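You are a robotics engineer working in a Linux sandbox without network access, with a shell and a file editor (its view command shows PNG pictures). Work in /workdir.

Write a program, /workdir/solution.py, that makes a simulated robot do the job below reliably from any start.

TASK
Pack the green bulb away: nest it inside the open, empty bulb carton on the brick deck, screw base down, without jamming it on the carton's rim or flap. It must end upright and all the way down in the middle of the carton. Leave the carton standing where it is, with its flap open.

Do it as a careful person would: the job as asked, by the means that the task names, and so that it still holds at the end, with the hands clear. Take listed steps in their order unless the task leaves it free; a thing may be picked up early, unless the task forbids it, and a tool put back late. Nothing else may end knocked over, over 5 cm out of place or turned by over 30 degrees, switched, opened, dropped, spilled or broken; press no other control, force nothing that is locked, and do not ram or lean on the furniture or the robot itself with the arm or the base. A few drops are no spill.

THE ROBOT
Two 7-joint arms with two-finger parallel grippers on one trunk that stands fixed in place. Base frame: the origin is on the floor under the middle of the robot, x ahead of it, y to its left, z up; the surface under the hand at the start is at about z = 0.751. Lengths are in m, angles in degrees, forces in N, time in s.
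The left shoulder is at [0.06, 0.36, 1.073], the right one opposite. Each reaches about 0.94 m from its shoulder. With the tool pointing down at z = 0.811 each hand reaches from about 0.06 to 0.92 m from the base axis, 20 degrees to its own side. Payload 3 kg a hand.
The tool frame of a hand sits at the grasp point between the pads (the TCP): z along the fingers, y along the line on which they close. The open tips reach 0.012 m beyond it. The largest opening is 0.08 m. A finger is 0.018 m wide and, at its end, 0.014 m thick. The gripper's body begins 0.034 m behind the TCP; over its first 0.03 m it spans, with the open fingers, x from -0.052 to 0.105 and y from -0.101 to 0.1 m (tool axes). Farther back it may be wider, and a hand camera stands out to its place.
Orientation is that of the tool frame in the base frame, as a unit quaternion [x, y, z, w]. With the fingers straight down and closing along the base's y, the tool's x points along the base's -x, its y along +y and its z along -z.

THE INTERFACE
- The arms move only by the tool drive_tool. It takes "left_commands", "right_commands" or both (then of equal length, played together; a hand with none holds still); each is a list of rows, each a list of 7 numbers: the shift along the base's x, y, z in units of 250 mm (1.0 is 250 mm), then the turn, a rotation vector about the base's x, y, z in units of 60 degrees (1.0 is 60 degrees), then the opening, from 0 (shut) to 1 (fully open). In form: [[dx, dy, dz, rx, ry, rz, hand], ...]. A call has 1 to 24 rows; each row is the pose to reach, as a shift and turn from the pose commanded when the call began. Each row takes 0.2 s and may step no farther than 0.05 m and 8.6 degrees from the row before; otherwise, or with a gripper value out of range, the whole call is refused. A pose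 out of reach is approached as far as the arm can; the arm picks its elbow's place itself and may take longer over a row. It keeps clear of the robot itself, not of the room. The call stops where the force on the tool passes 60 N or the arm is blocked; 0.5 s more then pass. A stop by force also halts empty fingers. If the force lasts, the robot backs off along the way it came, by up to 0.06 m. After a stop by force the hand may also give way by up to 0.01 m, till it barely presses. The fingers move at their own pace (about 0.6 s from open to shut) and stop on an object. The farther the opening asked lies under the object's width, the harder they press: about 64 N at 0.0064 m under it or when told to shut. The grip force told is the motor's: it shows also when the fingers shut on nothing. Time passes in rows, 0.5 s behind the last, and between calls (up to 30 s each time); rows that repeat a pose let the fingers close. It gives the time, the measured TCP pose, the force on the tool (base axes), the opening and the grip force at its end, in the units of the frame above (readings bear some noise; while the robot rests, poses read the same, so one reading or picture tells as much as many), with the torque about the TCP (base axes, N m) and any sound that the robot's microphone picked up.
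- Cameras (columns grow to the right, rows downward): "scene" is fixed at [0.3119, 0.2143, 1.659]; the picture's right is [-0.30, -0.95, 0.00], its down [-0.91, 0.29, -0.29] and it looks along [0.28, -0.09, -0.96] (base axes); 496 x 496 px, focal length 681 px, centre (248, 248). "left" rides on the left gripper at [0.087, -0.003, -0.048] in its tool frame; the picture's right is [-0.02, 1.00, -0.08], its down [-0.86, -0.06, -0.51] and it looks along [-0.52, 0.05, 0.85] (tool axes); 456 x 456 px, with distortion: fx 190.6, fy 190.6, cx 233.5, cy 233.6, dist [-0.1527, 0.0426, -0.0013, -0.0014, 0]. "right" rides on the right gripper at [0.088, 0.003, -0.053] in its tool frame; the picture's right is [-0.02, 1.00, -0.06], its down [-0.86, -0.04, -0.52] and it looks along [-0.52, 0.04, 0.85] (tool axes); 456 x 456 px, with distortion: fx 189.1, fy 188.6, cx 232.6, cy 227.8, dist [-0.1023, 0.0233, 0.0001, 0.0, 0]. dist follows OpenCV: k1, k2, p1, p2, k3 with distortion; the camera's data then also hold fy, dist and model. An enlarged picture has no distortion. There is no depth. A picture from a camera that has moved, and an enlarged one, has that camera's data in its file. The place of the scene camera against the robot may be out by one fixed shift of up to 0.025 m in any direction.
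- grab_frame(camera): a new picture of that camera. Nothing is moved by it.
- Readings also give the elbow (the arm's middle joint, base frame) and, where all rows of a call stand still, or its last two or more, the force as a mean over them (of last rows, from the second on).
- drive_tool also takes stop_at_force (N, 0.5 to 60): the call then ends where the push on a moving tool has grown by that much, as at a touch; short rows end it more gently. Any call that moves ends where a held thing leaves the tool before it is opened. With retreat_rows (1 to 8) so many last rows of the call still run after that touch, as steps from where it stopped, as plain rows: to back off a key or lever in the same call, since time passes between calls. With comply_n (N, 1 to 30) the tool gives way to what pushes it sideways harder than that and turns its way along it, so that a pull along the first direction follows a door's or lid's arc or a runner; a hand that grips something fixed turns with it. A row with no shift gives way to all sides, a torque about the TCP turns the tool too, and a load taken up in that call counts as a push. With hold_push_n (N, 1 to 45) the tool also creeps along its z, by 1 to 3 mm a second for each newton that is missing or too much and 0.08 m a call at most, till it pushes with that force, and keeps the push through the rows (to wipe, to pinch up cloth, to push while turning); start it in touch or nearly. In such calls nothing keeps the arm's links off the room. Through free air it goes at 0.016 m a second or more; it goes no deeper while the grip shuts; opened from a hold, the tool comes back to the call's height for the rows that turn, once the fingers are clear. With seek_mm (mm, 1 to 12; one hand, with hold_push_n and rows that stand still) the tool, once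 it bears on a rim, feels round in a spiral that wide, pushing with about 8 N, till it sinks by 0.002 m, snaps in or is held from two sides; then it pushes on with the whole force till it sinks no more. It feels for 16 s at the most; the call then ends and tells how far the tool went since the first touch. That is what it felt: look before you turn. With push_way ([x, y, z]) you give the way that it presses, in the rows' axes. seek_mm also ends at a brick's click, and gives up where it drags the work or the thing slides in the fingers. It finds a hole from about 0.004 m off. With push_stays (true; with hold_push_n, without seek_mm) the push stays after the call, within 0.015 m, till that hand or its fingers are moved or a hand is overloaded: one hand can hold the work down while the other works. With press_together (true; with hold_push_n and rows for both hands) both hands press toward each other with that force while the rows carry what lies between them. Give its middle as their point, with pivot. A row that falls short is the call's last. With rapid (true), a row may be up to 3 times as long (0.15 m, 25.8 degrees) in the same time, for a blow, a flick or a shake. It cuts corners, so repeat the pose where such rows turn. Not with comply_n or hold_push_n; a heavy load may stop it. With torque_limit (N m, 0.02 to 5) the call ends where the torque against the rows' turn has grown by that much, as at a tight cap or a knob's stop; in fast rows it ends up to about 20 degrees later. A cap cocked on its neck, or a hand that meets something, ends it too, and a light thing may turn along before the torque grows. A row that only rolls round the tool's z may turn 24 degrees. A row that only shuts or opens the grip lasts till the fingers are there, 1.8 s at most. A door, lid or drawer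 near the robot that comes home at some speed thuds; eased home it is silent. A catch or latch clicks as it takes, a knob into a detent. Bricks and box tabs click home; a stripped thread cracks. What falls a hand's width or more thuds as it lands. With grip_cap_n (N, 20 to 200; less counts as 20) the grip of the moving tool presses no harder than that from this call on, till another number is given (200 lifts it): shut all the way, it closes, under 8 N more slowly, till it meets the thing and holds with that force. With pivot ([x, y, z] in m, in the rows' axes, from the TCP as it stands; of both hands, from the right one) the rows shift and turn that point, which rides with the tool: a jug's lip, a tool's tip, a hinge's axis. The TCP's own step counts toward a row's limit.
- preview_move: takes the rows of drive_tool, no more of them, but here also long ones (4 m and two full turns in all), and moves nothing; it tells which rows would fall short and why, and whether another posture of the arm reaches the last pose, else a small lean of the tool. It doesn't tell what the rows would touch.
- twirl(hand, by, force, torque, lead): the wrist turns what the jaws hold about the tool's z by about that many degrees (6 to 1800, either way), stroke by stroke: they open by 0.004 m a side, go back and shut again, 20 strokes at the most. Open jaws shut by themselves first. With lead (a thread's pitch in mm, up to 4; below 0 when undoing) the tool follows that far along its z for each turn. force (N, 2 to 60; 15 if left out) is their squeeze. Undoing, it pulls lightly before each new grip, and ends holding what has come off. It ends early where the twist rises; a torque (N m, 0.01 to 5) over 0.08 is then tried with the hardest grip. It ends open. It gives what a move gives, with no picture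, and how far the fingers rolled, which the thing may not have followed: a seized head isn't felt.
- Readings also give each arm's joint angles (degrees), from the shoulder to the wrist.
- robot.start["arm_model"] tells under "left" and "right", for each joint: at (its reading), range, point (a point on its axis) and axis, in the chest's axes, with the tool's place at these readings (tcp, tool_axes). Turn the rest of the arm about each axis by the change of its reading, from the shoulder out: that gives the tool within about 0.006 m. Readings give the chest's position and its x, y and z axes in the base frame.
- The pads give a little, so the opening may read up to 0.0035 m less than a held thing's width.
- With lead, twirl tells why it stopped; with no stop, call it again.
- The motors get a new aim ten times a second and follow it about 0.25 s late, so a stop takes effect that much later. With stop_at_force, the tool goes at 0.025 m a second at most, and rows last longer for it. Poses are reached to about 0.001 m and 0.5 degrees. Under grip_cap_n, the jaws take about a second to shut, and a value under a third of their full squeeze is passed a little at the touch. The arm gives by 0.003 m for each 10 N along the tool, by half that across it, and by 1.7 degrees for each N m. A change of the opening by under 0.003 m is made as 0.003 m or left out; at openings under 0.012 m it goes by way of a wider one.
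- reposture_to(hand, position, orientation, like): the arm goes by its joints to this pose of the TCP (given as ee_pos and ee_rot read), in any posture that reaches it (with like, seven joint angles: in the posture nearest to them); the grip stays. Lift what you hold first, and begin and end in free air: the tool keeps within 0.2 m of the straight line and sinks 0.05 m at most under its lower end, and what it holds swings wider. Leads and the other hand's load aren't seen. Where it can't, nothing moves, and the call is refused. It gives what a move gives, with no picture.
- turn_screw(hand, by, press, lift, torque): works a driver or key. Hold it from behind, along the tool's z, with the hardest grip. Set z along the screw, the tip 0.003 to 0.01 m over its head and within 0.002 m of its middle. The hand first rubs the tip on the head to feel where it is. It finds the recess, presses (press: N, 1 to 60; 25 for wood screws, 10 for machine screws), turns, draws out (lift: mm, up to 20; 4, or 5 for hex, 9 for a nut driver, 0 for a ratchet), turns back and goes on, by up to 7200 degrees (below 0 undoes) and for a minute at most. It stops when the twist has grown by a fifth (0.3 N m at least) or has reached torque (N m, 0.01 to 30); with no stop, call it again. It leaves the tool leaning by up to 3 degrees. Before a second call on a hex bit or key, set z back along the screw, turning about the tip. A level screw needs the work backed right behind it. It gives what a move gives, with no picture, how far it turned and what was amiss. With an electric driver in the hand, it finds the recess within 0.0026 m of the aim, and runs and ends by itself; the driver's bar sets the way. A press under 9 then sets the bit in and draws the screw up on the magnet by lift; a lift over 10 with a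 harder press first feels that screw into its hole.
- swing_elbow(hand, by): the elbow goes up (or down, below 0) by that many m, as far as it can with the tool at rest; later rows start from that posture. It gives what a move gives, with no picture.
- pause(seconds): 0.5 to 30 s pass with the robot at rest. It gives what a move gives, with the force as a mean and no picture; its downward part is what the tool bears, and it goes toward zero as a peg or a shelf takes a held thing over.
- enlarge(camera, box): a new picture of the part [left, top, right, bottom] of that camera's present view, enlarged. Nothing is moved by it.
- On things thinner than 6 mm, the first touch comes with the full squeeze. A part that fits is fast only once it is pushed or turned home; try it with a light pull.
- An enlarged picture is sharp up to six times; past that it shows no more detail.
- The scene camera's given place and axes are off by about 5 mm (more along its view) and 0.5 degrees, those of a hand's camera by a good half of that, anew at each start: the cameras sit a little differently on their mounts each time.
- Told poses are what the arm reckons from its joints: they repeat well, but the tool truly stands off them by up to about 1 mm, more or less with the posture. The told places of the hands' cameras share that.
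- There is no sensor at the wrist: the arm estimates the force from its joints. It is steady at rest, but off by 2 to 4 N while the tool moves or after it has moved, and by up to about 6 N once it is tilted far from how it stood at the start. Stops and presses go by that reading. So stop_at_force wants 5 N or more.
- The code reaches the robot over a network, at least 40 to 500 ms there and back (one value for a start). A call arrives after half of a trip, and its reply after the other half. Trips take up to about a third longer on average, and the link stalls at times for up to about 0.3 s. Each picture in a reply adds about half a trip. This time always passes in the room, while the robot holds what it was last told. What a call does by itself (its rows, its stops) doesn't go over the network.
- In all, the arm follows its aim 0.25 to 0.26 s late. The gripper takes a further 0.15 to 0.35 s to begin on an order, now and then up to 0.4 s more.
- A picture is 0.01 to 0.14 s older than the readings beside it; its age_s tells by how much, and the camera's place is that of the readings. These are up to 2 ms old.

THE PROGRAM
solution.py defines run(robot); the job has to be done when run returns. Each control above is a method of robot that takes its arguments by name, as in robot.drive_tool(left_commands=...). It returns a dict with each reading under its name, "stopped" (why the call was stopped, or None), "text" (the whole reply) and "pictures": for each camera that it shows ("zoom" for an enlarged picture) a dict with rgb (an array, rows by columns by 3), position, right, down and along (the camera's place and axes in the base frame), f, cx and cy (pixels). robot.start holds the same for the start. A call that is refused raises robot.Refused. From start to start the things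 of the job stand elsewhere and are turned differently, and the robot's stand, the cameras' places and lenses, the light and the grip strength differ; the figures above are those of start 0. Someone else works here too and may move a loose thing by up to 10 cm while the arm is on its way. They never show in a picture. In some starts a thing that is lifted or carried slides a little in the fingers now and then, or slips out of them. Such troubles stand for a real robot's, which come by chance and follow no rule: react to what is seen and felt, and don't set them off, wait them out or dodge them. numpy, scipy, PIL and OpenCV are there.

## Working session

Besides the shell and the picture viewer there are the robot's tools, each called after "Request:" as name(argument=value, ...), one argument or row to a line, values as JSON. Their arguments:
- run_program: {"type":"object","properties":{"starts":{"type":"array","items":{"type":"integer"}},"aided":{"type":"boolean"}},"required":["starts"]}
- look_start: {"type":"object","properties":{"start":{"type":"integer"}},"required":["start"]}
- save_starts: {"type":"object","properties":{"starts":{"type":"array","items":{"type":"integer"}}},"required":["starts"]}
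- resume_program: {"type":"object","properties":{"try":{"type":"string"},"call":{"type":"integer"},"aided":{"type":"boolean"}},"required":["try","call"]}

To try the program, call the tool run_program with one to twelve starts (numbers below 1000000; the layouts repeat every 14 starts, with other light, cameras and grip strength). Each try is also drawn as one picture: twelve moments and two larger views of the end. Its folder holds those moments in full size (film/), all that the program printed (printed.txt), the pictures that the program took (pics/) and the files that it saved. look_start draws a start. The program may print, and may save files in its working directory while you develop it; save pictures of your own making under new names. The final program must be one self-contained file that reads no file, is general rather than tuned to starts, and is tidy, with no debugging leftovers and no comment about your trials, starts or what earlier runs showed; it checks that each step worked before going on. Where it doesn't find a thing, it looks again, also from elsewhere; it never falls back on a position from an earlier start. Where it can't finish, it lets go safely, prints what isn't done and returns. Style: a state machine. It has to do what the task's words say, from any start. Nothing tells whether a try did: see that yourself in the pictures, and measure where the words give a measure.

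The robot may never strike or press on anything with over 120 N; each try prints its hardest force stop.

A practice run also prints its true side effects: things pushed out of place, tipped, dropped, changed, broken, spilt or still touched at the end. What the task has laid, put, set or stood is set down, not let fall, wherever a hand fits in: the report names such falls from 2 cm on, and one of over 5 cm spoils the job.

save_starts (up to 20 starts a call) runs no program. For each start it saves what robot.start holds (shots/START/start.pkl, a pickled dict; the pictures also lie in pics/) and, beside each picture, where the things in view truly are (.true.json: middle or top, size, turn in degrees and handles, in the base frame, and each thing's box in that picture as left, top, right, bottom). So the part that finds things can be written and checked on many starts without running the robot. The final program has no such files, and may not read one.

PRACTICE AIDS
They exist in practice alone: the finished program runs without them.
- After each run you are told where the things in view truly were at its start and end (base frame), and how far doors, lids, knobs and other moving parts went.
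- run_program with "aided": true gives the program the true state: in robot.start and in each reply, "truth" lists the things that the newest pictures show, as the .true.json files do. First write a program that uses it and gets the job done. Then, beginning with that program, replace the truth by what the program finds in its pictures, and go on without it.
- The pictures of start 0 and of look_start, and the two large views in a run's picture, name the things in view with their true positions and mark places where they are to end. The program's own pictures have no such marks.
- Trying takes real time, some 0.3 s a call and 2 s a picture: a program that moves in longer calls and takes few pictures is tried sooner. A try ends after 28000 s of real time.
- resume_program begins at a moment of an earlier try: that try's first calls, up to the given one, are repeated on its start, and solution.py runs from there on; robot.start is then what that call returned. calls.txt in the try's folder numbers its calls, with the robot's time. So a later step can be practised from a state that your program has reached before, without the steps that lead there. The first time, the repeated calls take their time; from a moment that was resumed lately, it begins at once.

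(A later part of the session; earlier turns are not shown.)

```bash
                break
        return pose

    def route(self, start, goal, step, turn_step):
        """Evenly spaced poses on the straight way, both ends included."""
        shares = np.linspace(0.0, 1.0, 41)
        poses = [start] + [self.drawn_in(start.towards(goal, share)) for share in shares[1:]]
        rows = np.cumsum([0.0] + [a.steps_to(b, step, turn_step) + 1e-9 for a, b in zip(poses, poses[1:])])
        marks = np.interp(np.linspace(0.0, rows[-1], int(rows[-1]) + 2), rows, np.arange(len(poses)))
        return [poses[int(mark)].towards(poses[int(np.ceil(mark))], mark % 1) for mark in marks]

    def rows(self, poses):
        here = self.pose
        rows = [[*(pose.place - here.place) / 0.25, *np.degrees((pose.turn * here.turn.inv()).as_rotvec()) / 60,
                 self.opening] for pose in poses]
        return {f"{self.name}_commands": np.array(rows).tolist()}

    def can_follow(self, stops):
        stops = [self.pose] + stops
        poses = [pose for a, b in zip(stops, stops[1:]) for pose in self.route(a, b, 0.3, 70.0)[1:]]
        return f"{self.name} hand would fall short" not in self.robot.preview_move(**self.rows(poses[:24]))

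    def move(self, goal, step=FAST, **options):
        """Goes straight to the pose, easing in and out. Tells whether it got there."""
        poses = self.route(self.pose, goal, step, TURN_STEP)
        for first in range(0, len(poses) - 1, 20):
            leg = poses[first:first + 21]
            eased = [leg[0].towards(leg[1], 0.35), *leg[1:-1], leg[-1].towards(leg[-2], 0.35), leg[-1]]
            self.reading = self.robot.drive_tool(**self.rows(eased), **options)
            self.yaw = leg[-1].yaw
            if self.reading["stopped"] or self.pose.steps_to(leg[-1], 0.006, 3.0) > 1.0:
                return False
        return self.pose.steps_to(goal, 0.006, 3.0) <= 1.0

    def travel(self, goal, height, step=FAST):
        """Goes to the pose by way of the free air at that height or above. Tells whether it got there."""
        for stop in (self.pose.raised_to(height), goal.raised_to(height), goal):
            stop = self.drawn_in(stop)
            there = self.pose.steps_to(stop, 0.002, 1.0) < 1.0 and abs(stop.yaw - self.pose.yaw) < 180.0
            if not there and not self.move(stop, step):
                return False
        return True

    def set_opening(self, width):
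        self.opening = min(width / FULL_OPENING, 1.0)
        self.reading = self.robot.drive_tool(**self.rows([self.pose] * 4), grip_cap_n=GRIP_FORCE)

    def look(self):
        picture = self.robot.grab_frame(camera=self.name)["pictures"][self.name]
        if self.lens is None:
            self.lens = View(picture)
            self.lens.origin = self.pose.to_tool(self.lens.origin)
            self.lens.axes = self.pose.turn.as_matrix().T @ self.lens.axes
        return View(picture, self.mount)

    def look_closely(self, centres, radius):
        """An enlarged view of all that is within the radius of these places."""
        if self.lens is None:
            self.look()
        around = radius * np.concatenate([self.lens.axes.T, -self.lens.axes.T])
        pixels = self.lens.project(np.concatenate([self.pose.to_tool(centre) + around for centre in centres]))
        low, high = np.clip([pixels.min(0), pixels.max(0)], 0, self.lens.size)
        half = np.clip((high - low).max() / 2, 38, self.lens.size.min() / 2)
        middle = np.clip((low + high) / 2, half, self.lens.size - half)
        box = [int(edge) for edge in (*middle - half, *middle + half)]
        return View(self.robot.enlarge(camera=self.name, box=box)["pictures"]["zoom"], self.mount)


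# ---------------------------------------------------------------- the job

class State(Enum):
    FIND_BULB = auto()
    MEASURE_BULB = auto()
    FIND_CARTON = auto()
    MEASURE_CARTON = auto()
    PLAN = auto()
    APPROACH = auto()
    GRIP = auto()
    CARRY = auto()
    NEST = auto()
    RELEASE = auto()
    VERIFY = auto()
    SET_DOWN = auto()
    GIVE_UP = auto()
    DONE = auto()


@dataclass
class Hold:
    """How an arm holds the bulb, or is going to. The bulbs are given in its tool frame."""
    arm: Arm
    bulb: Bulb
    for_carton: bool            # otherwise the bulb is first stood down somewhere else
    as_gripped: Bulb = None
    first_look: Bulb = None

    @property
    def pitch(self):
        """Of the tool, when the bulb hangs upright."""
        return np.degrees(np.arctan2(self.bulb.axis[0], -self.bulb.axis[2]))


def bulb_in_tool(bulb, pose):
    return replace(bulb, centre=pose.to_tool(bulb.centre), axis=pose.turn.apply(bulb.axis, inverse=True))


def bulb_in_base(bulb, pose):
    return replace(bulb, centre=pose.to_base(bulb.centre), axis=pose.turn.apply(bulb.axis))


def cheapest(options):
    return sorted((option for option in options if np.isfinite(option[0])), key=lambda option: option[0])


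class Job:
    """The state machine: each state is the method of its name and returns the next state."""

    def __init__(self, robot):
        self.robot = robot
        self.arms = [Arm(robot, name) for name in HANDS]
        self.start_height = min(arm.pose.place[2] for arm in self.arms)
        self.arm = None             # the one at work; the other is parked
        self.views = []             # wide pictures of the deck as it is now
        self.bulb_lead = None       # where the globe seems to be
        self.carton_lead = None
        self.bulb_misses, self.carton_misses = [], []
        self.bulb = None            # as it last stood or lay on the deck
        self.carton = None
        self.deck = None
        self.grasp = None           # the planned (pose, hold)
        self.hold = None
        self.trouble = "the bulb is not in the carton"

    def run(self):
        state, visits = State.FIND_BULB, Counter()
        while state not in (State.DONE, State.GIVE_UP):
            visits[state] += 1
            if visits[state] > MOST_VISITS:
                state = self.fail(f"the step {state.name} keeps being needed again")
                continue
            try:
                state = getattr(self, state.name.lower())()
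            except self.robot.Refused as refusal:
                state = self.fail(f"the robot refused a call in step {state.name}: {refusal}")
        if state is State.GIVE_UP:
            self.give_up()
        else:
            print("Done: the green bulb is down in the middle of the carton.")

    def fail(self, trouble):
        self.trouble = trouble
        return State.GIVE_UP

    # ------------------------------------------------------------ shared by the states

    @property
    def free_height(self):
        """The height at which the working hand, with what it holds, passes over everything on the deck."""
        if self.bulb is None:
            return self.start_height - 0.05
        flap_top = self.deck + self.bulb.foot + CARTON_RIM_SHARE * self.bulb.crown + 1.3 * self.bulb.radius
        return flap_top + 0.03 + (self.bulb.foot if self.held_bulb() else 0.02)

    def held_bulb(self):
        """The bulb where it hangs in the working hand, or None."""
        return bulb_in_base(self.hold.bulb, self.arm.pose) if self.hold and self.hold.arm is self.arm else None

    def lost_bulb(self):
        """Whether the fingers have shut further than the globe lets them; the hold is then forgotten."""
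        if self.hold and abs(self.hold.arm.width - 2 * self.bulb.radius + 0.003) > 0.008:
            self.bulb_lead = np.append(self.hold.arm.pose.place[:2], self.bulb.centre[2])
            self.hold.arm.set_opening(FULL_OPENING)
            self.hold = None
            return True
        return False

    def engage(self, arm):
        """Makes this arm the working one, after parking the other out of its way."""
        if arm is not self.arm:
            self.arm = next(other for other in self.arms if other is not arm)
            parked = Pose(PARKING * self.arm.mirror).raised_to(max(self.start_height, self.free_height))
            self.arm.travel(parked, self.free_height)
            self.arm = arm
        return arm

    def arm_for(self, place):
        """The working arm if it reaches that place with ease, else the nearer one."""
        if self.arm and self.arm.stretch(Pose(place)) < LONGEST_STRETCH - 0.02:
            return self.arm
        return self.engage(min(self.arms, key=lambda arm: arm.stretch(Pose(place))))

    def sight(self, target, point, yaw, pitch):
        return self.arm.travel(self.arm.sighting(target, point, yaw, pitch), self.free_height)

    def scene_view(self):
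        return View(self.robot.grab_frame(camera="scene")["pictures"]["scene"])

    def lookouts(self, near):
        """Fresh sets of pictures: from where the hands are, round a likely place, then along the whole deck."""
        yield [arm.look() for arm in self.arms] + [self.scene_view()]
        level = self.start_height - FAR_SIGHT[2] if self.bulb is None else self.deck + self.bulb.foot
        spots = [] if near is None else [(near[0] + ahead, near[1]) for ahead in (0.0, -0.09, 0.09)]
        spots += [(x, y) for y in (0.3, 0.0, -0.3) for x in (0.55, 0.72)]
        for x, y in spots:
            target = np.array([x, y, level])
            arm = self.arm_for(target)
            self.sight(target, FAR_SIGHT, arm.azimuth(target), 0.0)
            yield [arm.look(), self.scene_view()]

    def neighbours(self):
        """Rows of (x, y, z, radius) for the red bulb, wherever the pictures show it standing."""
        level = self.deck + self.bulb.foot
        balls = []
        for view in self.views:
            for _, rough in spot_globes(view, 0):
                ray = unit(rough - view.origin)
                place = view.origin + ray * (level - view.origin[2]) / min(ray[2], -0.01)
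                if ray[2] < -0.5 and np.linalg.norm(place - rough) < 0.1 and flat_distance(place, self.bulb.centre) > 0.05:
                    balls.append([*place, self.bulb.radius])
        return np.reshape(balls, (-1, 4))

    def obstacles(self):
        return np.concatenate([self.neighbours(), np.pad(self.carton.top_points(), ((0, 0), (0, 1)))])

    def cost(self, arm, pose, width, balls):
        """How awkward a pose is for the arm and how close it comes to things."""
        strain = arm.strain(pose)
        gap = clearance(pose, width, balls, self.deck) if np.isfinite(strain) else 0.0
        return strain + 3.0 * np.exp(-gap / 0.006) if gap > -0.004 else np.inf

    def grasps(self, arm, bulb, for_carton, balls):
        """(cost, pose, hold) for the ways to take the bulb by its globe."""
        if bulb.lying:
            crown = bearing(bulb.axis)
            ways = [(crown, pitch) for pitch in (35, 42)] + [(crown + 180, pitch) for pitch in (-22, -12, 0)]
        else:
            ways = product(range(0, 360, 15), (0, -10, 10, -20, 20))
        depth = [0.0, 0.0, SHALLOW_GRIP if for_carton else DEEP_GRIP]
        options = []
        for yaw, pitch in ways:
            pose = arm.posed(bulb.centre, yaw, pitch).bringing(depth, bulb.centre)
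            hold = Hold(arm, bulb_in_tool(bulb, pose), for_carton)
            options.append((self.cost(arm, pose, FULL_OPENING, balls) + abs(hold.pitch) / 12, pose, hold))
        return cheapest(options)

    def nestings(self, hold, neighbours):
        """(cost, pose) for letting go over the carton: fingers beside the flap, camera opposite it."""
        pitch = np.radians(abs(hold.pitch))
        height = self.carton.centre[2] + TIP_GAP + TIP_LENGTH * np.cos(pitch) + TIP_HALF_WIDTH * np.sin(pitch)
        options = []
        for skew in (0, -15, 15, -30, 30):
            pose = hold.arm.posed(self.carton.centre, self.carton.yaw + skew, hold.pitch)
            pose = pose.bringing(hold.bulb.centre, self.carton.centre)
            pose = pose.shifted((height - pose.place[2]) * UP)
            options.append((self.cost(hold.arm, pose, FULL_OPENING, neighbours) + (skew / 35) ** 2, pose))
        return cheapest(options)

    def restings(self, hold, spot, balls):
        """(cost, pose) for standing the held bulb with its globe at that spot."""
        poses = [hold.arm.posed(spot, yaw, hold.pitch).bringing(hold.bulb.centre, spot) for yaw in range(0, 360, 15)]
        return cheapest((self.cost(hold.arm, pose, FULL_OPENING, balls), pose) for pose in poses)

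    def direct_ways(self, arms, bulb, balls):
        """(cost, grasp pose, hold, final pose) for taking a standing bulb straight into the carton."""
        neighbours = balls[balls[:, 3] > 0]
        options = []
        for arm in arms:
            nestings = {}
            for cost, pose, hold in self.grasps(arm, bulb, True, balls):
                if pose.pitch not in nestings:
                    nestings[pose.pitch] = self.nestings(hold, neighbours)
                options += [(cost + more + abs(end.yaw - pose.yaw) / 300, pose, hold, end)
                            for more, end in nestings[pose.pitch]]
        return cheapest(options)

    def free_spots(self, balls):
        """Places for the globe on the bare deck, from where the bulb was on towards the carton."""
        level = self.deck + self.bulb.foot
        line = np.linspace(self.bulb.centre, self.carton.centre, 2 + int(flat_distance(
            self.bulb.centre, self.carton.centre) / 0.04))[:, :2]
        spots = [np.append(point, level) for point in line]
        spots += [spots[0] + [0.0, aside, 0.0] for aside in (-0.04, 0.04, -0.08, 0.08)]
        return [spot for spot in spots if (flat_distance(balls[:, :3], spot) - balls[:, 3]).min() > 1.6 * self.bulb.radius]

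    def stopovers(self, balls):
        """(cost, spot) for the free spots from which the bulb can go straight into the carton."""
        options = []
        for spot in self.free_spots(balls):
            ways = self.direct_ways(self.arms, replace(self.bulb, centre=spot, axis=UP), balls)
            options += [(way[0] + 2.0 * flat_distance(spot, self.bulb.centre), spot) for way in ways[:1]]
        return options

    def see_bulb(self, view, expected, place, axis=0.0):
        """The bulb as one close view shows it near the expected place, or None."""
        sights = trace_glass(view, expected.centre)
        if sights is None:
            return None
        bulb, _ = fit_bulb(expected, [(view, sights)], place, axis)
        return bulb if agreement(bulb, [(view, sights)]).min() > 0.3 else None

    def see_carton(self, view, expected):
        """The carton as one close view shows it near the expected place, or None."""
        traces = [(view, trace_rim(view, expected, 0.006, self.held_bulb()))]
        if len(traces[0][1]) < 3:
            return None
        carton, _ = fit_carton(expected, traces)
        return carton if agreement(carton, traces).min() > 0.6 else None

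    def hold_is_sound(self, view):
        """Follows the bulb's sliding in the fingers. Tells whether it still sits about as it was gripped."""
        hold, pose = self.hold, self.arm.pose
        seen = self.see_bulb(view, self.held_bulb(), 0.003, 0.1)
        if seen is None:
            return True
        seen = bulb_in_tool(seen, pose)
        hold.first_look = hold.first_look or seen
        slide = (seen.centre - hold.first_look.centre) * [1.0, 0.0, 1.0]
        swing = turn_between(hold.first_look.axis, seen.axis)
        slid, swung = np.linalg.norm(slide), np.degrees(swing.magnitude()) > 14.0
        hold.bulb = replace(hold.bulb, centre=hold.as_gripped.centre + (slide if slid > 0.003 else 0.0),
                            axis=swing.apply(hold.as_gripped.axis) if swung else hold.as_gripped.axis)
        return slid < 0.007 and not swung

    def withdraw(self, length):
        self.arm.move(self.arm.pose.backed(length), STEADY)

    # ------------------------------------------------------------ the states

    def find_bulb(self):
        self.views = []
        for views in self.lookouts(self.bulb_lead):
            self.views += views
            for place in locate_globes(views):
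                if sum(flat_distance(place, miss) < 0.05 for miss in self.bulb_misses) < 2:
                    self.bulb_lead = place
                    return State.MEASURE_BULB
        return self.fail("the green bulb is nowhere to be seen")

    def measure_bulb(self):
        lead = self.bulb_lead
        self.bulb_misses.append(lead)
        arm = self.arm_for(lead)
        self.sight(lead, FAR_SIGHT, arm.azimuth(lead), 0.0)
        self.views.append(arm.look())
        spots = [place for _, place in spot_globes(self.views[-1]) if flat_distance(place, lead) < 0.16]
        if not spots:
            return State.FIND_BULB
        if self.carton and flat_distance(spots[0], self.carton.centre) < 0.025:
            return State.VERIFY

        bulb, traces = Bulb(spots[0], UP, USUAL_RADIUS), []
        for turn, pitch in ((0, 5), (60, -20), (-60, -20)):
            self.sight(bulb.centre, NEAR_SIGHT, arm.azimuth(bulb.centre) + turn, pitch)
            view = arm.look_closely([bulb.centre], 0.07)
            sights = trace_glass(view, bulb.centre)
            if sights is None:
                return State.FIND_BULB
            traces.append((view, sights))
            bulb, _ = fit_bulb(bulb, traces[:1], 0.02)
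        for _ in range(2):
            bulb, mount = fit_bulb(bulb, traces, 0.03, 0.1 * bulb.lying, 0.1, calibrate=True)
            fitted, bulb = bulb, likeliest_stance(bulb, traces)
        if agreement(fitted, traces).min() < 0.55:
            return State.FIND_BULB

        self.bulb, arm.mount, self.bulb_lead, self.bulb_misses = fitted, mount, fitted.centre, []
        self.deck = fitted.centre[2] - (fitted.radius if fitted.lying else fitted.foot)
        return State.MEASURE_CARTON if self.carton_lead else State.FIND_CARTON

    def find_carton(self):
        rim = self.deck + self.bulb.foot + CARTON_RIM_SHARE * self.bulb.crown
        half = CARTON_HALF_SHARE * self.bulb.radius
        leads = []
        for count, views in enumerate(self.lookouts(self.carton and self.carton.centre)):
            for view in views if count or self.carton else views + self.views[:2]:
                leads += [(score, carton) for score, carton in spot_cartons(view, rim, half, ROOM_LOW, ROOM_HIGH)
                          if sum(flat_distance(carton.centre, miss) < 0.04 for miss in self.carton_misses) < 1 + (score > 0.2)]
            score, carton = max(leads, key=lambda lead: lead[0], default=(0.0, None))
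            if score > 0.14 - 0.012 * count:
                self.carton_lead = carton
                return State.MEASURE_CARTON
        return self.fail("the open carton is nowhere to be seen")

    def measure_carton(self):
        lead, self.carton_lead = self.carton_lead, None
        self.carton_misses.append(lead.centre)
        arm = self.arm_for(lead.centre)
        ahead = arm.azimuth(lead.centre)
        across_flap = wrapped(2 * (lead.yaw + 90 - ahead)) / 2
        self.sight(lead.centre, NEAR_SIGHT, ahead + across_flap, 5.0)
        self.views.append(arm.look())
        found = spot_cartons(self.views[-1], lead.centre[2], lead.half, lead.centre - 0.17, lead.centre + 0.17)
        if self.lost_bulb():
            return State.FIND_BULB
        if not found or found[0][0] < 0.1:
            return State.FIND_CARTON

        carton, views = found[0][1], []
        side = np.copysign(60.0, across_flap)
        for turn, pitch in ((across_flap, 5), (side, -20), (-side, -20)):
            self.sight(carton.centre, NEAR_SIGHT, ahead + turn, pitch)
            views.append((arm.look_closely([carton.centre], 0.06), self.held_bulb()))
        if self.lost_bulb():
            return State.FIND_BULB
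        for count, slack in ((1, 0.007), (3, 0.005), (3, 0.002)):
            traces = [(view, trace_rim(view, carton, slack, held)) for view, held in views[:count]]
            if min(len(trace) for _, trace in traces) < 2:
                return State.FIND_CARTON
            carton, mount = fit_carton(carton, traces, 0.01 * (count > 1), 0.1, arm.mount is None and count > 1)
        if agreement(carton, traces).min() < 0.6 or abs(carton.centre[2] - lead.centre[2]) > 0.015:
            return State.FIND_CARTON

        self.carton, self.carton_lead, self.carton_misses = carton, carton, []
        arm.mount = mount if arm.mount is None else arm.mount
        return State.CARRY if self.hold else State.PLAN

    def plan(self):
        balls = self.obstacles()
        arms = [arm for arm in self.arms if arm.mount is not None]

        def ways():
            if not self.bulb.lying:
                yield from self.direct_ways(arms, self.bulb, balls)[:60:6]
            stopovers, detours = self.stopovers(balls), []
            for arm in arms:
                best = {pose.pitch: (cost, pose, hold) for cost, pose, hold in self.grasps(arm, self.bulb, False, balls)[::-1]}
                for (cost, pose, hold), (onward, spot) in product(best.values(), stopovers):
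                    detours += [(cost + more + onward, pose, hold, end) for more, end in self.restings(hold, spot, balls)[:1]]
            yield from cheapest(detours)[:10]

        for _, pose, hold, end in ways():
            self.engage(hold.arm)
            if hold.arm.can_follow([pose.backed(0.1), pose, pose.shifted(0.15 * UP), end.shifted(0.12 * UP), end]):
                self.grasp = pose, hold
                return State.APPROACH
        return self.fail("no hand can take the bulb to the carton without hitting something")

    def approach(self):
        goal, hold = self.grasp
        if not self.arm.travel(goal.backed(0.12), self.free_height):
            return State.FIND_BULB
        for back in (0.12, 0.045, 0.0):
            arrived = back > 0.1 or self.arm.move(goal.backed(back), STEADY, stop_at_force=1.5 * TOUCH_FORCE)
            seen = self.see_bulb(self.arm.look_closely([self.bulb.centre], 0.06), self.bulb, 0.005) if arrived else None
            shift = None if seen is None else goal.turn.apply(goal.to_tool(seen.centre) * [1.0, 1.0, 0.0])
            if shift is None or np.linalg.norm(shift) > 0.005:
                self.withdraw(0.12 - back)
                return State.FIND_BULB
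        return State.GRIP

    def grip(self):
        _, self.hold = self.grasp
        self.arm.set_opening(0.0)
        if self.lost_bulb():
            self.withdraw(0.1)
            return State.FIND_BULB
        gripped = bulb_in_tool(self.bulb, self.arm.pose)
        self.hold.bulb = self.hold.as_gripped = replace(gripped, centre=gripped.centre * [1.0, 0.0, 1.0])
        self.hold_is_sound(self.arm.look_closely([self.bulb.centre], 0.06))
        self.arm.move(self.arm.pose.shifted(0.015 * UP), SLOW)
        if self.lost_bulb():
            self.withdraw(0.1)
            return State.FIND_BULB
        return State.CARRY if self.hold.for_carton else State.SET_DOWN

    def carry(self):
        arm = self.engage(self.hold.arm)
        nestings = self.nestings(self.hold, self.neighbours())
        arrived = nestings and arm.travel(nestings[0][1].raised_to(self.free_height), self.free_height, STEADY)
        if self.lost_bulb():
            return State.FIND_BULB
        return State.NEST if arrived else State.SET_DOWN

    def nest(self):
        arm, neighbours = self.arm, self.neighbours()
        for above in (self.bulb.foot + 0.01, 0.5 * self.bulb.foot, 0.0):
            view = arm.look_closely([self.held_bulb().centre, self.carton.centre], 0.055)
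            carton = self.see_carton(view, self.carton)
            if carton is None:
                return State.MEASURE_CARTON
            self.carton = self.carton_lead = carton
            nestings = self.hold_is_sound(view) and self.nestings(self.hold, neighbours)
            if not nestings:
                return State.SET_DOWN
            goal = min((pose for _, pose in nestings), key=lambda pose: abs(pose.yaw - arm.pose.yaw))
            goal = goal.shifted(above * UP)
            arm.move(goal, SLOW, stop_at_force=TOUCH_FORCE)
            if self.lost_bulb():
                return State.FIND_BULB
            if arm.pose.steps_to(goal, 0.005, 3.0) > 1.0:
                return State.MEASURE_CARTON
        return State.RELEASE

    def release(self):
        self.arm.set_opening(self.arm.width + 0.007)
        if self.arm.width < 2 * self.bulb.radius + 0.001:
            return State.RELEASE
        self.hold = None
        self.arm.move(self.arm.pose.shifted(0.06 * UP), STEADY)
        self.arm.set_opening(FULL_OPENING)
        return State.VERIFY

    def verify(self):
        arm = self.arm_for(self.carton.centre)
        self.bulb_lead = self.carton.centre - CARTON_RIM_SHARE * self.bulb.crown * UP
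        for turn in (0, 70, -70):
            self.sight(self.carton.centre, NEAR_SIGHT, self.carton.yaw + turn, 10.0)
            view = arm.look_closely([self.carton.centre], 0.06)
            carton = self.see_carton(view, self.carton)
            bulb = self.see_bulb(view, replace(self.bulb, centre=self.bulb_lead, axis=UP), 0.01)
            if carton and bulb:
                offset = bulb.centre - np.append(carton.centre[:2], self.bulb_lead[2])
                if np.linalg.norm(offset[:2]) < 0.008 and abs(offset[2]) < 0.012:
                    return State.DONE
            elif trace_glass(view, self.bulb_lead) is None:
                return State.FIND_BULB
        return self.fail("the bulb is at the carton, but it is not seen to sit all the way down in it")

    def set_down(self):
        """Stands the held bulb upright on the deck, where it can be taken afresh."""
        arm = self.engage(self.hold.arm)
        balls = self.obstacles()
        spots = self.stopovers(balls) + [(100.0, spot) for spot in self.free_spots(balls)]
        options = cheapest((cost + onward, pose) for onward, spot in spots
                           for cost, pose in self.restings(self.hold, spot, balls)[:2])
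        goal = next((pose for _, pose in options[:12] if arm.can_follow([pose.shifted(0.12 * UP), pose])), self.grasp[0])
        arrived = arm.travel(goal.shifted(0.02 * UP), self.free_height, STEADY)
        if arrived:
            arm.move(goal.shifted(-0.006 * UP), SLOW / 4, stop_at_force=TOUCH_FORCE)
        if self.lost_bulb():
            return State.FIND_BULB
        if np.linalg.norm(arm.pose.place - goal.place) > 0.012:
            return State.SET_DOWN
        self.bulb_lead, self.hold = self.held_bulb().centre, None
        arm.set_opening(FULL_OPENING)
        self.withdraw(0.06)
        return State.MEASURE_BULB

    def give_up(self):
        try:
            if self.hold:
                self.set_down()
            if self.arm and not self.hold:
                self.arm.move(self.arm.pose.raised_to(self.free_height), STEADY)
        except self.robot.Refused as refusal:
            print(f"The robot refused to clear its hand: {refusal}")
        print(f"Not done: the green bulb is not packed away, as {self.trouble}.")


def run(robot):
    Job(robot).run()
EOF
cat > devtail.py <<'EOF'


# ================= development wrapper =================
import pickle as _pk, time as _time, traceback as _tb
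np.set_printoptions(suppress=True, precision=4, linewidth=200)
_T = {}; _N = [0]; _NOW = [0.0]; _JOB = []
def _log(*a):
    with open('log.txt', 'a') as f: print('%6.1f' % _NOW[0], *a, file=f)
class _Spy:
    def __init__(s, r): s._r = r; s.start = r.start; s.Refused = r.Refused; s._note(r.start)
    def _note(s, o):
        _NOW[0] = o.get('t', _NOW[0]); t = o.get('truth')
        if t:
            if isinstance(t, dict): t = t.get('things', t)
            for k in t: _T[k['name']] = k
    def __getattr__(s, n):
        f = getattr(s._r, n)
        def g(**kw):
            o = f(**kw); s._note(o); _N[0] += 1
            if n == 'drive_tool':
                h = [k for k in kw if k.endswith('commands')][0].split('_')[0]; G = _T.get('green bulb'); B = _T.get('light bulb box')
                extra = [l for l in o['text'].split('\n') if not l.startswith(('left', 'right', 'chest', 't:', 'truth'))]
                tr = '' if not G else 'G %s rel %s tilt %s B %s' % (G['centre'], Rotation.from_quat(o[h + '_ee_rot']).inv().apply((np.array(G['centre']) - o[h + '_ee_pos']) * 1000).round(1), G['tilt'], B and B['centre'][:2])
                _log('   #%d' % _N[0], h, len(kw[h + '_commands']), o[h + '_ee_pos'], Pose.from_turn([0, 0, 0], Rotation.from_quat(o[h + '_ee_rot']), 0).angles.round(0), o[h + '_contact_force'], o[h + '_gripper_width'], tr, ('EXTRA %s' % extra) if extra else '')
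            elif n == 'preview_move':
                _log('   #%d preview' % _N[0], o['text'][:400].replace('\n', ' | '))
            else:
                j = _JOB[0]
                _pk.dump((list(o['pictures'].values())[0], dict(_T), {a.name: (a.pose.place, a.pose.angles, a.mount) for a in j.arms}), open('p%03d.pkl' % _N[0], 'wb'))
                _log('   #%d' % _N[0], n, kw)
            return o
        return g
def _wrap_state(name):
    f = getattr(Job, name)
    def g(s):
        _log('STATE', name); t = _time.process_time(); r = f(s)
        _log('  ->', r and r.name, 'cpu %.1f' % (_time.process_time() - t), {'measure_bulb': lambda: (s.bulb, s.arm.mount), 'measure_carton': lambda: (s.carton, s.arm.mount), 'find_bulb': lambda: s.bulb_lead, 'find_carton': lambda: s.carton_lead, 'plan': lambda: s.grasp and (s.arm.name, s.grasp[0], s.grasp[1].for_carton, 'gap', clearance(s.grasp[0], 0.08, s.obstacles(), s.deck), s.neighbours().round(3).tolist())}.get(name, lambda: '')())
        _SEQ.append(name)
        return r
    setattr(Job, name, g)
_SEQ = []
for _s in State:
    if _s is not State.DONE: _wrap_state(_s.name.lower())
_fs = fit_shape
def fit_shape(build, count, traces, calibrate):
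    r = _fs(build, count, traces, calibrate); g = build(np.zeros(13))
    _log('      fit', type(r[0]).__name__, 'd', ((r[0].centre - g.centre) * 1000).round(1), 'q', agreement(r[0], traces).round(2), ('tilt %.1f' % tilt_of(r[0].axis)) if hasattr(g, 'axis') else [len(t) for _, t in traces])
    return r
_sc = spot_cartons
def spot_cartons(*a):
    r = _sc(*a); _log('      cartons', [(round(float(s), 2), c.centre[:2].round(3).tolist(), float(c.yaw)) for s, c in r[:3]]); return r
def run(robot):
    j = Job(_Spy(robot)); _JOB.append(j)
    try:
        if '_hook' in globals(): _hook(j)
        j.run()
    except Exception:
        _log(_tb.format_exc()); print(_tb.format_exc()[-600:])
    print(' '.join(''.join(w[0] for w in n.split('_')).upper() for n in _SEQ), _NOW[0])
EOF
cat > build.sh <<'EOF'
#!/bin/sh
# build.sh dev [hook] | final
cd /workdir/dev
cat p1.py p2.py > sol.py
if [ "$1" = final ]; then cp sol.py ../solution.py; else cat sol.py devtail.py $2 > ../solution.py; fi
python3 -m py_compile ../solution.py; rm -rf ../__pycache__
EOF
chmod +x build.sh; ./build.sh dev
cat > t4.py <<'EOF'
from sol import *
from common import *
import time
np.set_printoptions(suppress=True,precision=3)
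def geo(T):
    g=T['green bulb']; b=T['light bulb box']; l=T['bulb box lid']
    G=np.array(g['centre']); G[2]+=g['size'][2]*23/106; B=np.array(b['centre']); B[2]=(b['foot_top_z'][1]+B[2]+b['size'][2]/2)/2
    v=np.array(l['pivot'])-B; fl=np.degrees(np.arctan2(v[1],v[0])); fl=b['yaw']+90*round((fl-b['yaw'])/90)
    return Bulb(G,UP,g['size'][0]/2,g['size'][2]/106/(g['size'][0]/60)),Carton(B,fl,b['size'][0]/2-0.001)
if __name__=='__main__':
  for i in range(14):
    class Rb: start=load(i)
    j=Job(Rb); j.bulb,j.carton=geo(truth(i)); j.deck=j.bulb.centre[2]-j.bulb.foot; j.views=[View(p) for p in Rb.start['pictures'].values()]
    t=time.time(); balls=j.obstacles(); w=j.direct_ways(j.arms,j.bulb,balls); t=time.time()-t
    if not w: print(i,'none'); continue
    c,p,h,e=w[0]
    t2=time.time(); so=j.stopovers(balls); t2=time.time()-t2
    print(i,len(w),'%.2f'%c,h.arm.name,p.angles,'%.0f'%h.pitch,e.angles,'flap %.0f'%j.carton.yaw,'gap %.3f'%clearance(p,0.08,balls,j.deck),'st %.3f %.3f'%(h.arm.stretch(p),h.arm.stretch(e)),'red',len(j.neighbours()),'%.2fs'%t,len(so),'%.1fs'%t2)
EOF
python3 t4.py
```

```text
0 481 0.67 left [60.  0.  0.] 0 [13.  0.  0.] flap 13 gap 0.021 st 0.491 0.452 red 1 0.05s 5 0.1s
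1 56 2.35 right [150.   0.   0.] 0 [229.   0.   0.] flap -101 gap 0.013 st 0.600 0.673 red 2 0.04s 9 0.2s
2 396 0.52 left [15.  0.  0.] 0 [56.  0.  0.] flap 71 gap 0.041 st 0.546 0.562 red 1 0.05s 7 0.2s
3 285 0.40 left [-15.   0.   0.] 0 [-16.   0.   0.] flap -16 gap 0.048 st 0.689 0.654 red 1 0.04s 8 0.2s
4 455 0.09 left [-15.   0.   0.] 0 [-16.   0.   0.] flap -16 gap 0.070 st 0.663 0.625 red 1 0.04s 12 0.3s
5 324 0.43 left [15.  0.  0.] 0 [-73.   0.   0.] flap -73 gap 0.038 st 0.609 0.651 red 3 0.05s 6 0.2s
6 800 0.21 left [-165.    0.    0.] 0 [-172.    0.    0.] flap -172 gap 0.072 st 0.462 0.669 red 1 0.04s 9 0.3s
7 24 2.16 left [-195.   10.    0.] 10 [-202.   10.    0.] flap 143 gap 0.062 st 0.689 0.648 red 0 0.05s 13 0.3s
8 207 0.81 right [90.  0.  0.] 0 [-1.  0.  0.] flap -1 gap 0.011 st 0.617 0.655 red 3 0.05s 3 0.1s
9 591 0.02 right [30.  0.  0.] 0 [29.  0.  0.] flap 29 gap 0.034 st 0.631 0.519 red 1 0.05s 8 0.2s
10 195 0.38 right [0. 0. 0.] 0 [94.  0.  0.] flap 94 gap 0.031 st 0.561 0.651 red 1 0.04s 6 0.2s
11 375 0.47 left [45.  0.  0.] 0 [17.  0.  0.] flap 17 gap 0.017 st 0.588 0.599 red 1 0.04s 3 0.1s
12 380 0.04 right [30.  0.  0.] 0 [31.  0.  0.] flap 31 gap 0.056 st 0.649 0.643 red 2 0.03s 9 0.2s
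13 500 0.07 right [-15.   0.   0.] 0 [-21.   0.   0.] flap -21 gap 0.069 st 0.524 0.617 red 0 0.04s 9 0.2s
```

Request:
run_program(
  starts=[0,1,3,7,8,11],
  aided=true,
)

```text
start 0: the program ran to its end; ended at 76 s after 54 calls; force stops 0; side effects: none; picture: runs/006_start0/film.png
truly, at the start (base frame, m): green bulb middle [0.585, 0.119, 0.804], turned 22.0 degrees; light bulb box middle [0.59, 0.258, 0.808], turned -77.0 degrees; bulb box lid middle [0.655, 0.273, 0.882], turned to 150.0 degrees (shut 0.0, open 150.0); red bulb middle [0.635, -0.163, 0.804], turned -97.0 degrees
truly, at the end (base frame, m): green bulb middle [0.592, 0.257, 0.806], turned -26.0 degrees; light bulb box middle [0.59, 0.258, 0.808], turned -76.0 degrees; bulb box lid middle [0.655, 0.273, 0.882], turned to 150.0 degrees (shut 0.0, open 150.0); test clamp lid middle [0.69, 0.461, 0.788], turned to -0.0 degrees (shut 0.0, open 100.0)
truly, parts that move: bulb box lid turns from 0 (shut) to 150 (open) degrees: 150 at the start, 150 to 150 on the way, 150 at the end; test clamp lid turns from 0 (shut) to 100 (open) degrees: -0 at the start, -0 to -0 on the way, -0 at the end
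Done: the green bulb is down in the middle of the carton.
FB MB FC MC P A G C N R V 75.5

start 1: the program ran to its end; ended at 80 s after 55 calls; force stops 0; side effects: none; picture: runs/006_start1/film.png
truly, at the start (base frame, m): green bulb middle [0.743, -0.281, 0.827], turned -46.0 degrees; light bulb box middle [0.643, 0.127, 0.831], turned 169.0 degrees; bulb box lid middle [0.63, 0.062, 0.906], turned to 150.0 degrees (shut 0.0, open 150.0); red bulb middle [0.717, -0.383, 0.827], turned -85.0 degrees
truly, at the end (base frame, m): green bulb middle [0.645, 0.129, 0.829], turned 35.0 degrees; light bulb box middle [0.643, 0.127, 0.831], turned 169.0 degrees; bulb box lid middle [0.63, 0.062, 0.906], turned to 150.0 degrees (shut 0.0, open 150.0); blackened bulb middle [0.61, 0.695, 0.865], turned -85.0 degrees; test clamp lid middle [0.615, 0.577, 0.811], turned to -0.0 degrees (shut 0.0, open 100.0); taped-off cord end middle [0.951, 0.043, 0.778], turned 31.0 degrees
truly, parts that move: bulb box lid turns from 0 (shut) to 150 (open) degrees: 150 at the start, 150 to 150 on the way, 150 at the end; test clamp lid turns from 0 (shut) to 100 (open) degrees: -0 at the start, -0 to -0 on the way, -0 at the end
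Done: the green bulb is down in the middle of the carton.
FB MB FC MC P A G C N R V 80.2

start 3: the program ran to its end; ended at 88 s after 55 calls; force stops 0; side effects: none; picture: runs/006_start3/film.png
truly, at the start (base frame, m): green bulb middle [0.719, -0.047, 0.894], turned 7.0 degrees; light bulb box middle [0.767, 0.165, 0.898], turned -106.0 degrees; red bulb middle [0.652, -0.204, 0.894], turned -88.0 degrees; bulb box lid middle [0.83, 0.146, 0.978], turned to 150.0 degrees (shut 0.0, open 150.0); test clamp lid middle [0.67, 0.579, 0.877], turned to -0.0 degrees (shut 0.0, open 100.0)
truly, at the end (base frame, m): green bulb middle [0.768, 0.166, 0.896], turned 5.0 degrees; light bulb box middle [0.767, 0.165, 0.898], turned -106.0 degrees; bulb box lid middle [0.83, 0.146, 0.978], turned to 150.0 degrees (shut 0.0, open 150.0); taped-off cord end middle [0.982, 0.04, 0.841], turned -79.0 degrees; long red wire middle [1.116, 0.111, 0.85]; red bulb middle [0.652, -0.204, 0.894], turned -88.0 degrees
truly, parts that move: bulb box lid turns from 0 (shut) to 150 (open) degrees: 150 at the start, 150 to 150 on the way, 150 at the end; test clamp lid turns from 0 (shut) to 100 (open) degrees: -0 at the start, -0 to -0 on the way, -0 at the end
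Done: the green bulb is down in the middle of the carton.
FB MB FC MC P A G C N R V 87.3

start 7: the program ran to its end; ended at 98 s after 60 calls; force stops 0; side effects: none; picture: runs/006_start7/film.png
truly, at the start (base frame, m): green bulb middle [0.563, -0.247, 0.693], turned 34.0 degrees; light bulb box middle [0.787, 0.139, 0.696], turned 53.0 degrees; bulb box lid middle [0.741, 0.175, 0.76], turned to 150.0 degrees (shut 0.0, open 150.0); red bulb middle [0.601, -0.397, 0.693], turned -96.0 degrees; test clamp lid middle [0.675, 0.416, 0.679], turned to -0.0 degrees (shut 0.0, open 100.0)
truly, at the end (base frame, m): green bulb middle [0.788, 0.14, 0.694], turned 26.0 degrees; light bulb box middle [0.787, 0.139, 0.696], turned 53.0 degrees; bulb box lid middle [0.741, 0.175, 0.76], turned to 150.0 degrees (shut 0.0, open 150.0); test clamp lid middle [0.675, 0.416, 0.679], turned to -0.0 degrees (shut 0.0, open 100.0); red bulb middle [0.601, -0.397, 0.693], turned -96.0 degrees; blackened bulb middle [0.691, 0.518, 0.725], turned -96.0 degrees; black sign panel offcut middle [0.993, 0.441, 0.648], turned -96.0 degrees; taped-off cord end middle [0.9, -0.08, 0.651], turned -129.0 degrees; thin blue wire middle [1.032, -0.001, 0.655]; bright blue wire middle [1.046, 0.001, 0.657]; white lamp holder middle [1.128, 0.133, 0.672], turned -97.0 degrees; long red wire middle [1.007, -0.06, 0.658]; short blue wire middle [1.054, -0.021, 0.66]; red holder tail middle [0.566, -0.796, 0.652]; pale red wire middle [1.057, -0.017, 0.655]; ribbed cream lamp holder middle [1.101, -0.008, 0.665], turned 158.0 degrees
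truly, parts that move: bulb box lid turns from 0 (shut) to 150 (open) degrees: 150 at the start, 150 to 150 on the way, 150 at the end; test clamp lid turns from 0 (shut) to 100 (open) degrees: -0 at the start, -0 to -0 on the way, -0 at the end; breaker switch turns from -28 (shut) to 28 (open) degrees: -28 at the start, -28 to -28 on the way, -28 at the end
Not done: the green bulb is not packed away, as the bulb is at the carton, but it is not seen to sit all the way down in it.
FB MB FC MC P A G C N R V GU 97.6

start 8: the program ran to its end; ended at 95 s after 54 calls; force stops 0; side effects: none; picture: runs/006_start8/film.png
truly, at the start (base frame, m): green bulb middle [0.685, -0.034, 0.838], turned -25.0 degrees; light bulb box middle [0.668, 0.064, 0.842], turned -91.0 degrees; red bulb middle [0.623, -0.184, 0.838], turned -96.0 degrees; bulb box lid middle [0.727, 0.063, 0.916], turned to 150.0 degrees (shut 0.0, open 150.0)
truly, at the end (base frame, m): green bulb middle [0.666, 0.064, 0.84], turned -116.0 degrees; light bulb box middle [0.668, 0.064, 0.842], turned -91.0 degrees; bulb box lid middle [0.727, 0.063, 0.916], turned to 150.0 degrees (shut 0.0, open 150.0); red bulb middle [0.623, -0.184, 0.838], turned -96.0 degrees; taped-off cord end middle [0.872, -0.116, 0.787], turned 113.0 degrees; blackened bulb middle [0.675, 0.499, 0.876], turned -96.0 degrees; long red wire middle [1.004, -0.083, 0.797]; test clamp lid middle [0.661, 0.393, 0.822], turned to -0.0 degrees (shut 0.0, open 100.0); breaker switch middle [0.684, 0.663, 0.856], turned to -28.0 degrees (shut -28.0, open 28.0); thin blue wire middle [1.035, -0.029, 0.793]; bright blue wire middle [1.049, -0.028, 0.794]
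truly, parts that move: bulb box lid turns from 0 (shut) to 150 (open) degrees: 150 at the start, 150 to 150 on the way, 150 at the end; breaker switch turns from -28 (shut) to 28 (open) degrees: -28 at the start, -28 to -28 on the way, -28 at the end; test clamp lid turns from 0 (shut) to 100 (open) degrees: -0 at the start, -0 to -0 on the way, -0 at the end
Done: the green bulb is down in the middle of the carton.
FB MB FC MC P A G C N R V 94.0

start 11: the program ran to its end; ended at 75 s after 55 calls; force stops 0; side effects: none; picture: runs/006_start11/film.png
truly, at the start (base frame, m): green bulb middle [0.678, 0.1, 0.757], turned -1.0 degrees; light bulb box middle [0.728, 0.205, 0.76], turned -73.0 degrees; test clamp lid middle [0.653, 0.486, 0.742], turned to -0.0 degrees (shut 0.0, open 100.0); blackened bulb middle [0.659, 0.593, 0.791], turned -91.0 degrees; red bulb middle [0.659, -0.093, 0.757], turned -91.0 degrees; bulb box lid middle [0.786, 0.222, 0.829], turned to 150.0 degrees (shut 0.0, open 150.0)
truly, at the end (base frame, m): green bulb middle [0.729, 0.205, 0.759], turned -29.0 degrees; light bulb box middle [0.728, 0.205, 0.76], turned -73.0 degrees; bulb box lid middle [0.786, 0.222, 0.829], turned to 150.0 degrees (shut 0.0, open 150.0); test clamp lid middle [0.653, 0.486, 0.742], turned to -0.0 degrees (shut 0.0, open 100.0); taped-off cord end middle [0.904, -0.03, 0.712], turned 34.0 degrees; red bulb middle [0.659, -0.093, 0.757], turned -91.0 degrees; thin blue wire middle [1.059, 0.091, 0.717]; bright blue wire middle [1.073, 0.094, 0.718]; long red wire middle [1.043, 0.027, 0.72]; short blue wire middle [1.084, 0.071, 0.722]; pale red wire middle [1.086, 0.077, 0.716]; white lamp holder middle [1.145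, 0.238, 0.734], turned -92.0 degrees; lighter key middle [1.134, 0.185, 0.713], slid to -0.0 (shut 0.0, open 0.004); black sign panel offcut middle [0.977, 0.542, 0.709], turned -91.0 degrees
truly, parts that move: test clamp lid turns from 0 (shut) to 100 (open) degrees: -0 at the start, -0 to -0 on the way, -0 at the end; bulb box lid turns from 0 (shut) to 150 (open) degrees: 150 at the start, 150 to 150 on the way, 150 at the end; lighter key slides from 0 (shut) to 4 (open) mm: -0 at the start, -0 to -0 on the way, -0 at the end
Done: the green bulb is down in the middle of the carton.
FB MB FC MC P A G C N R V 75.2
```

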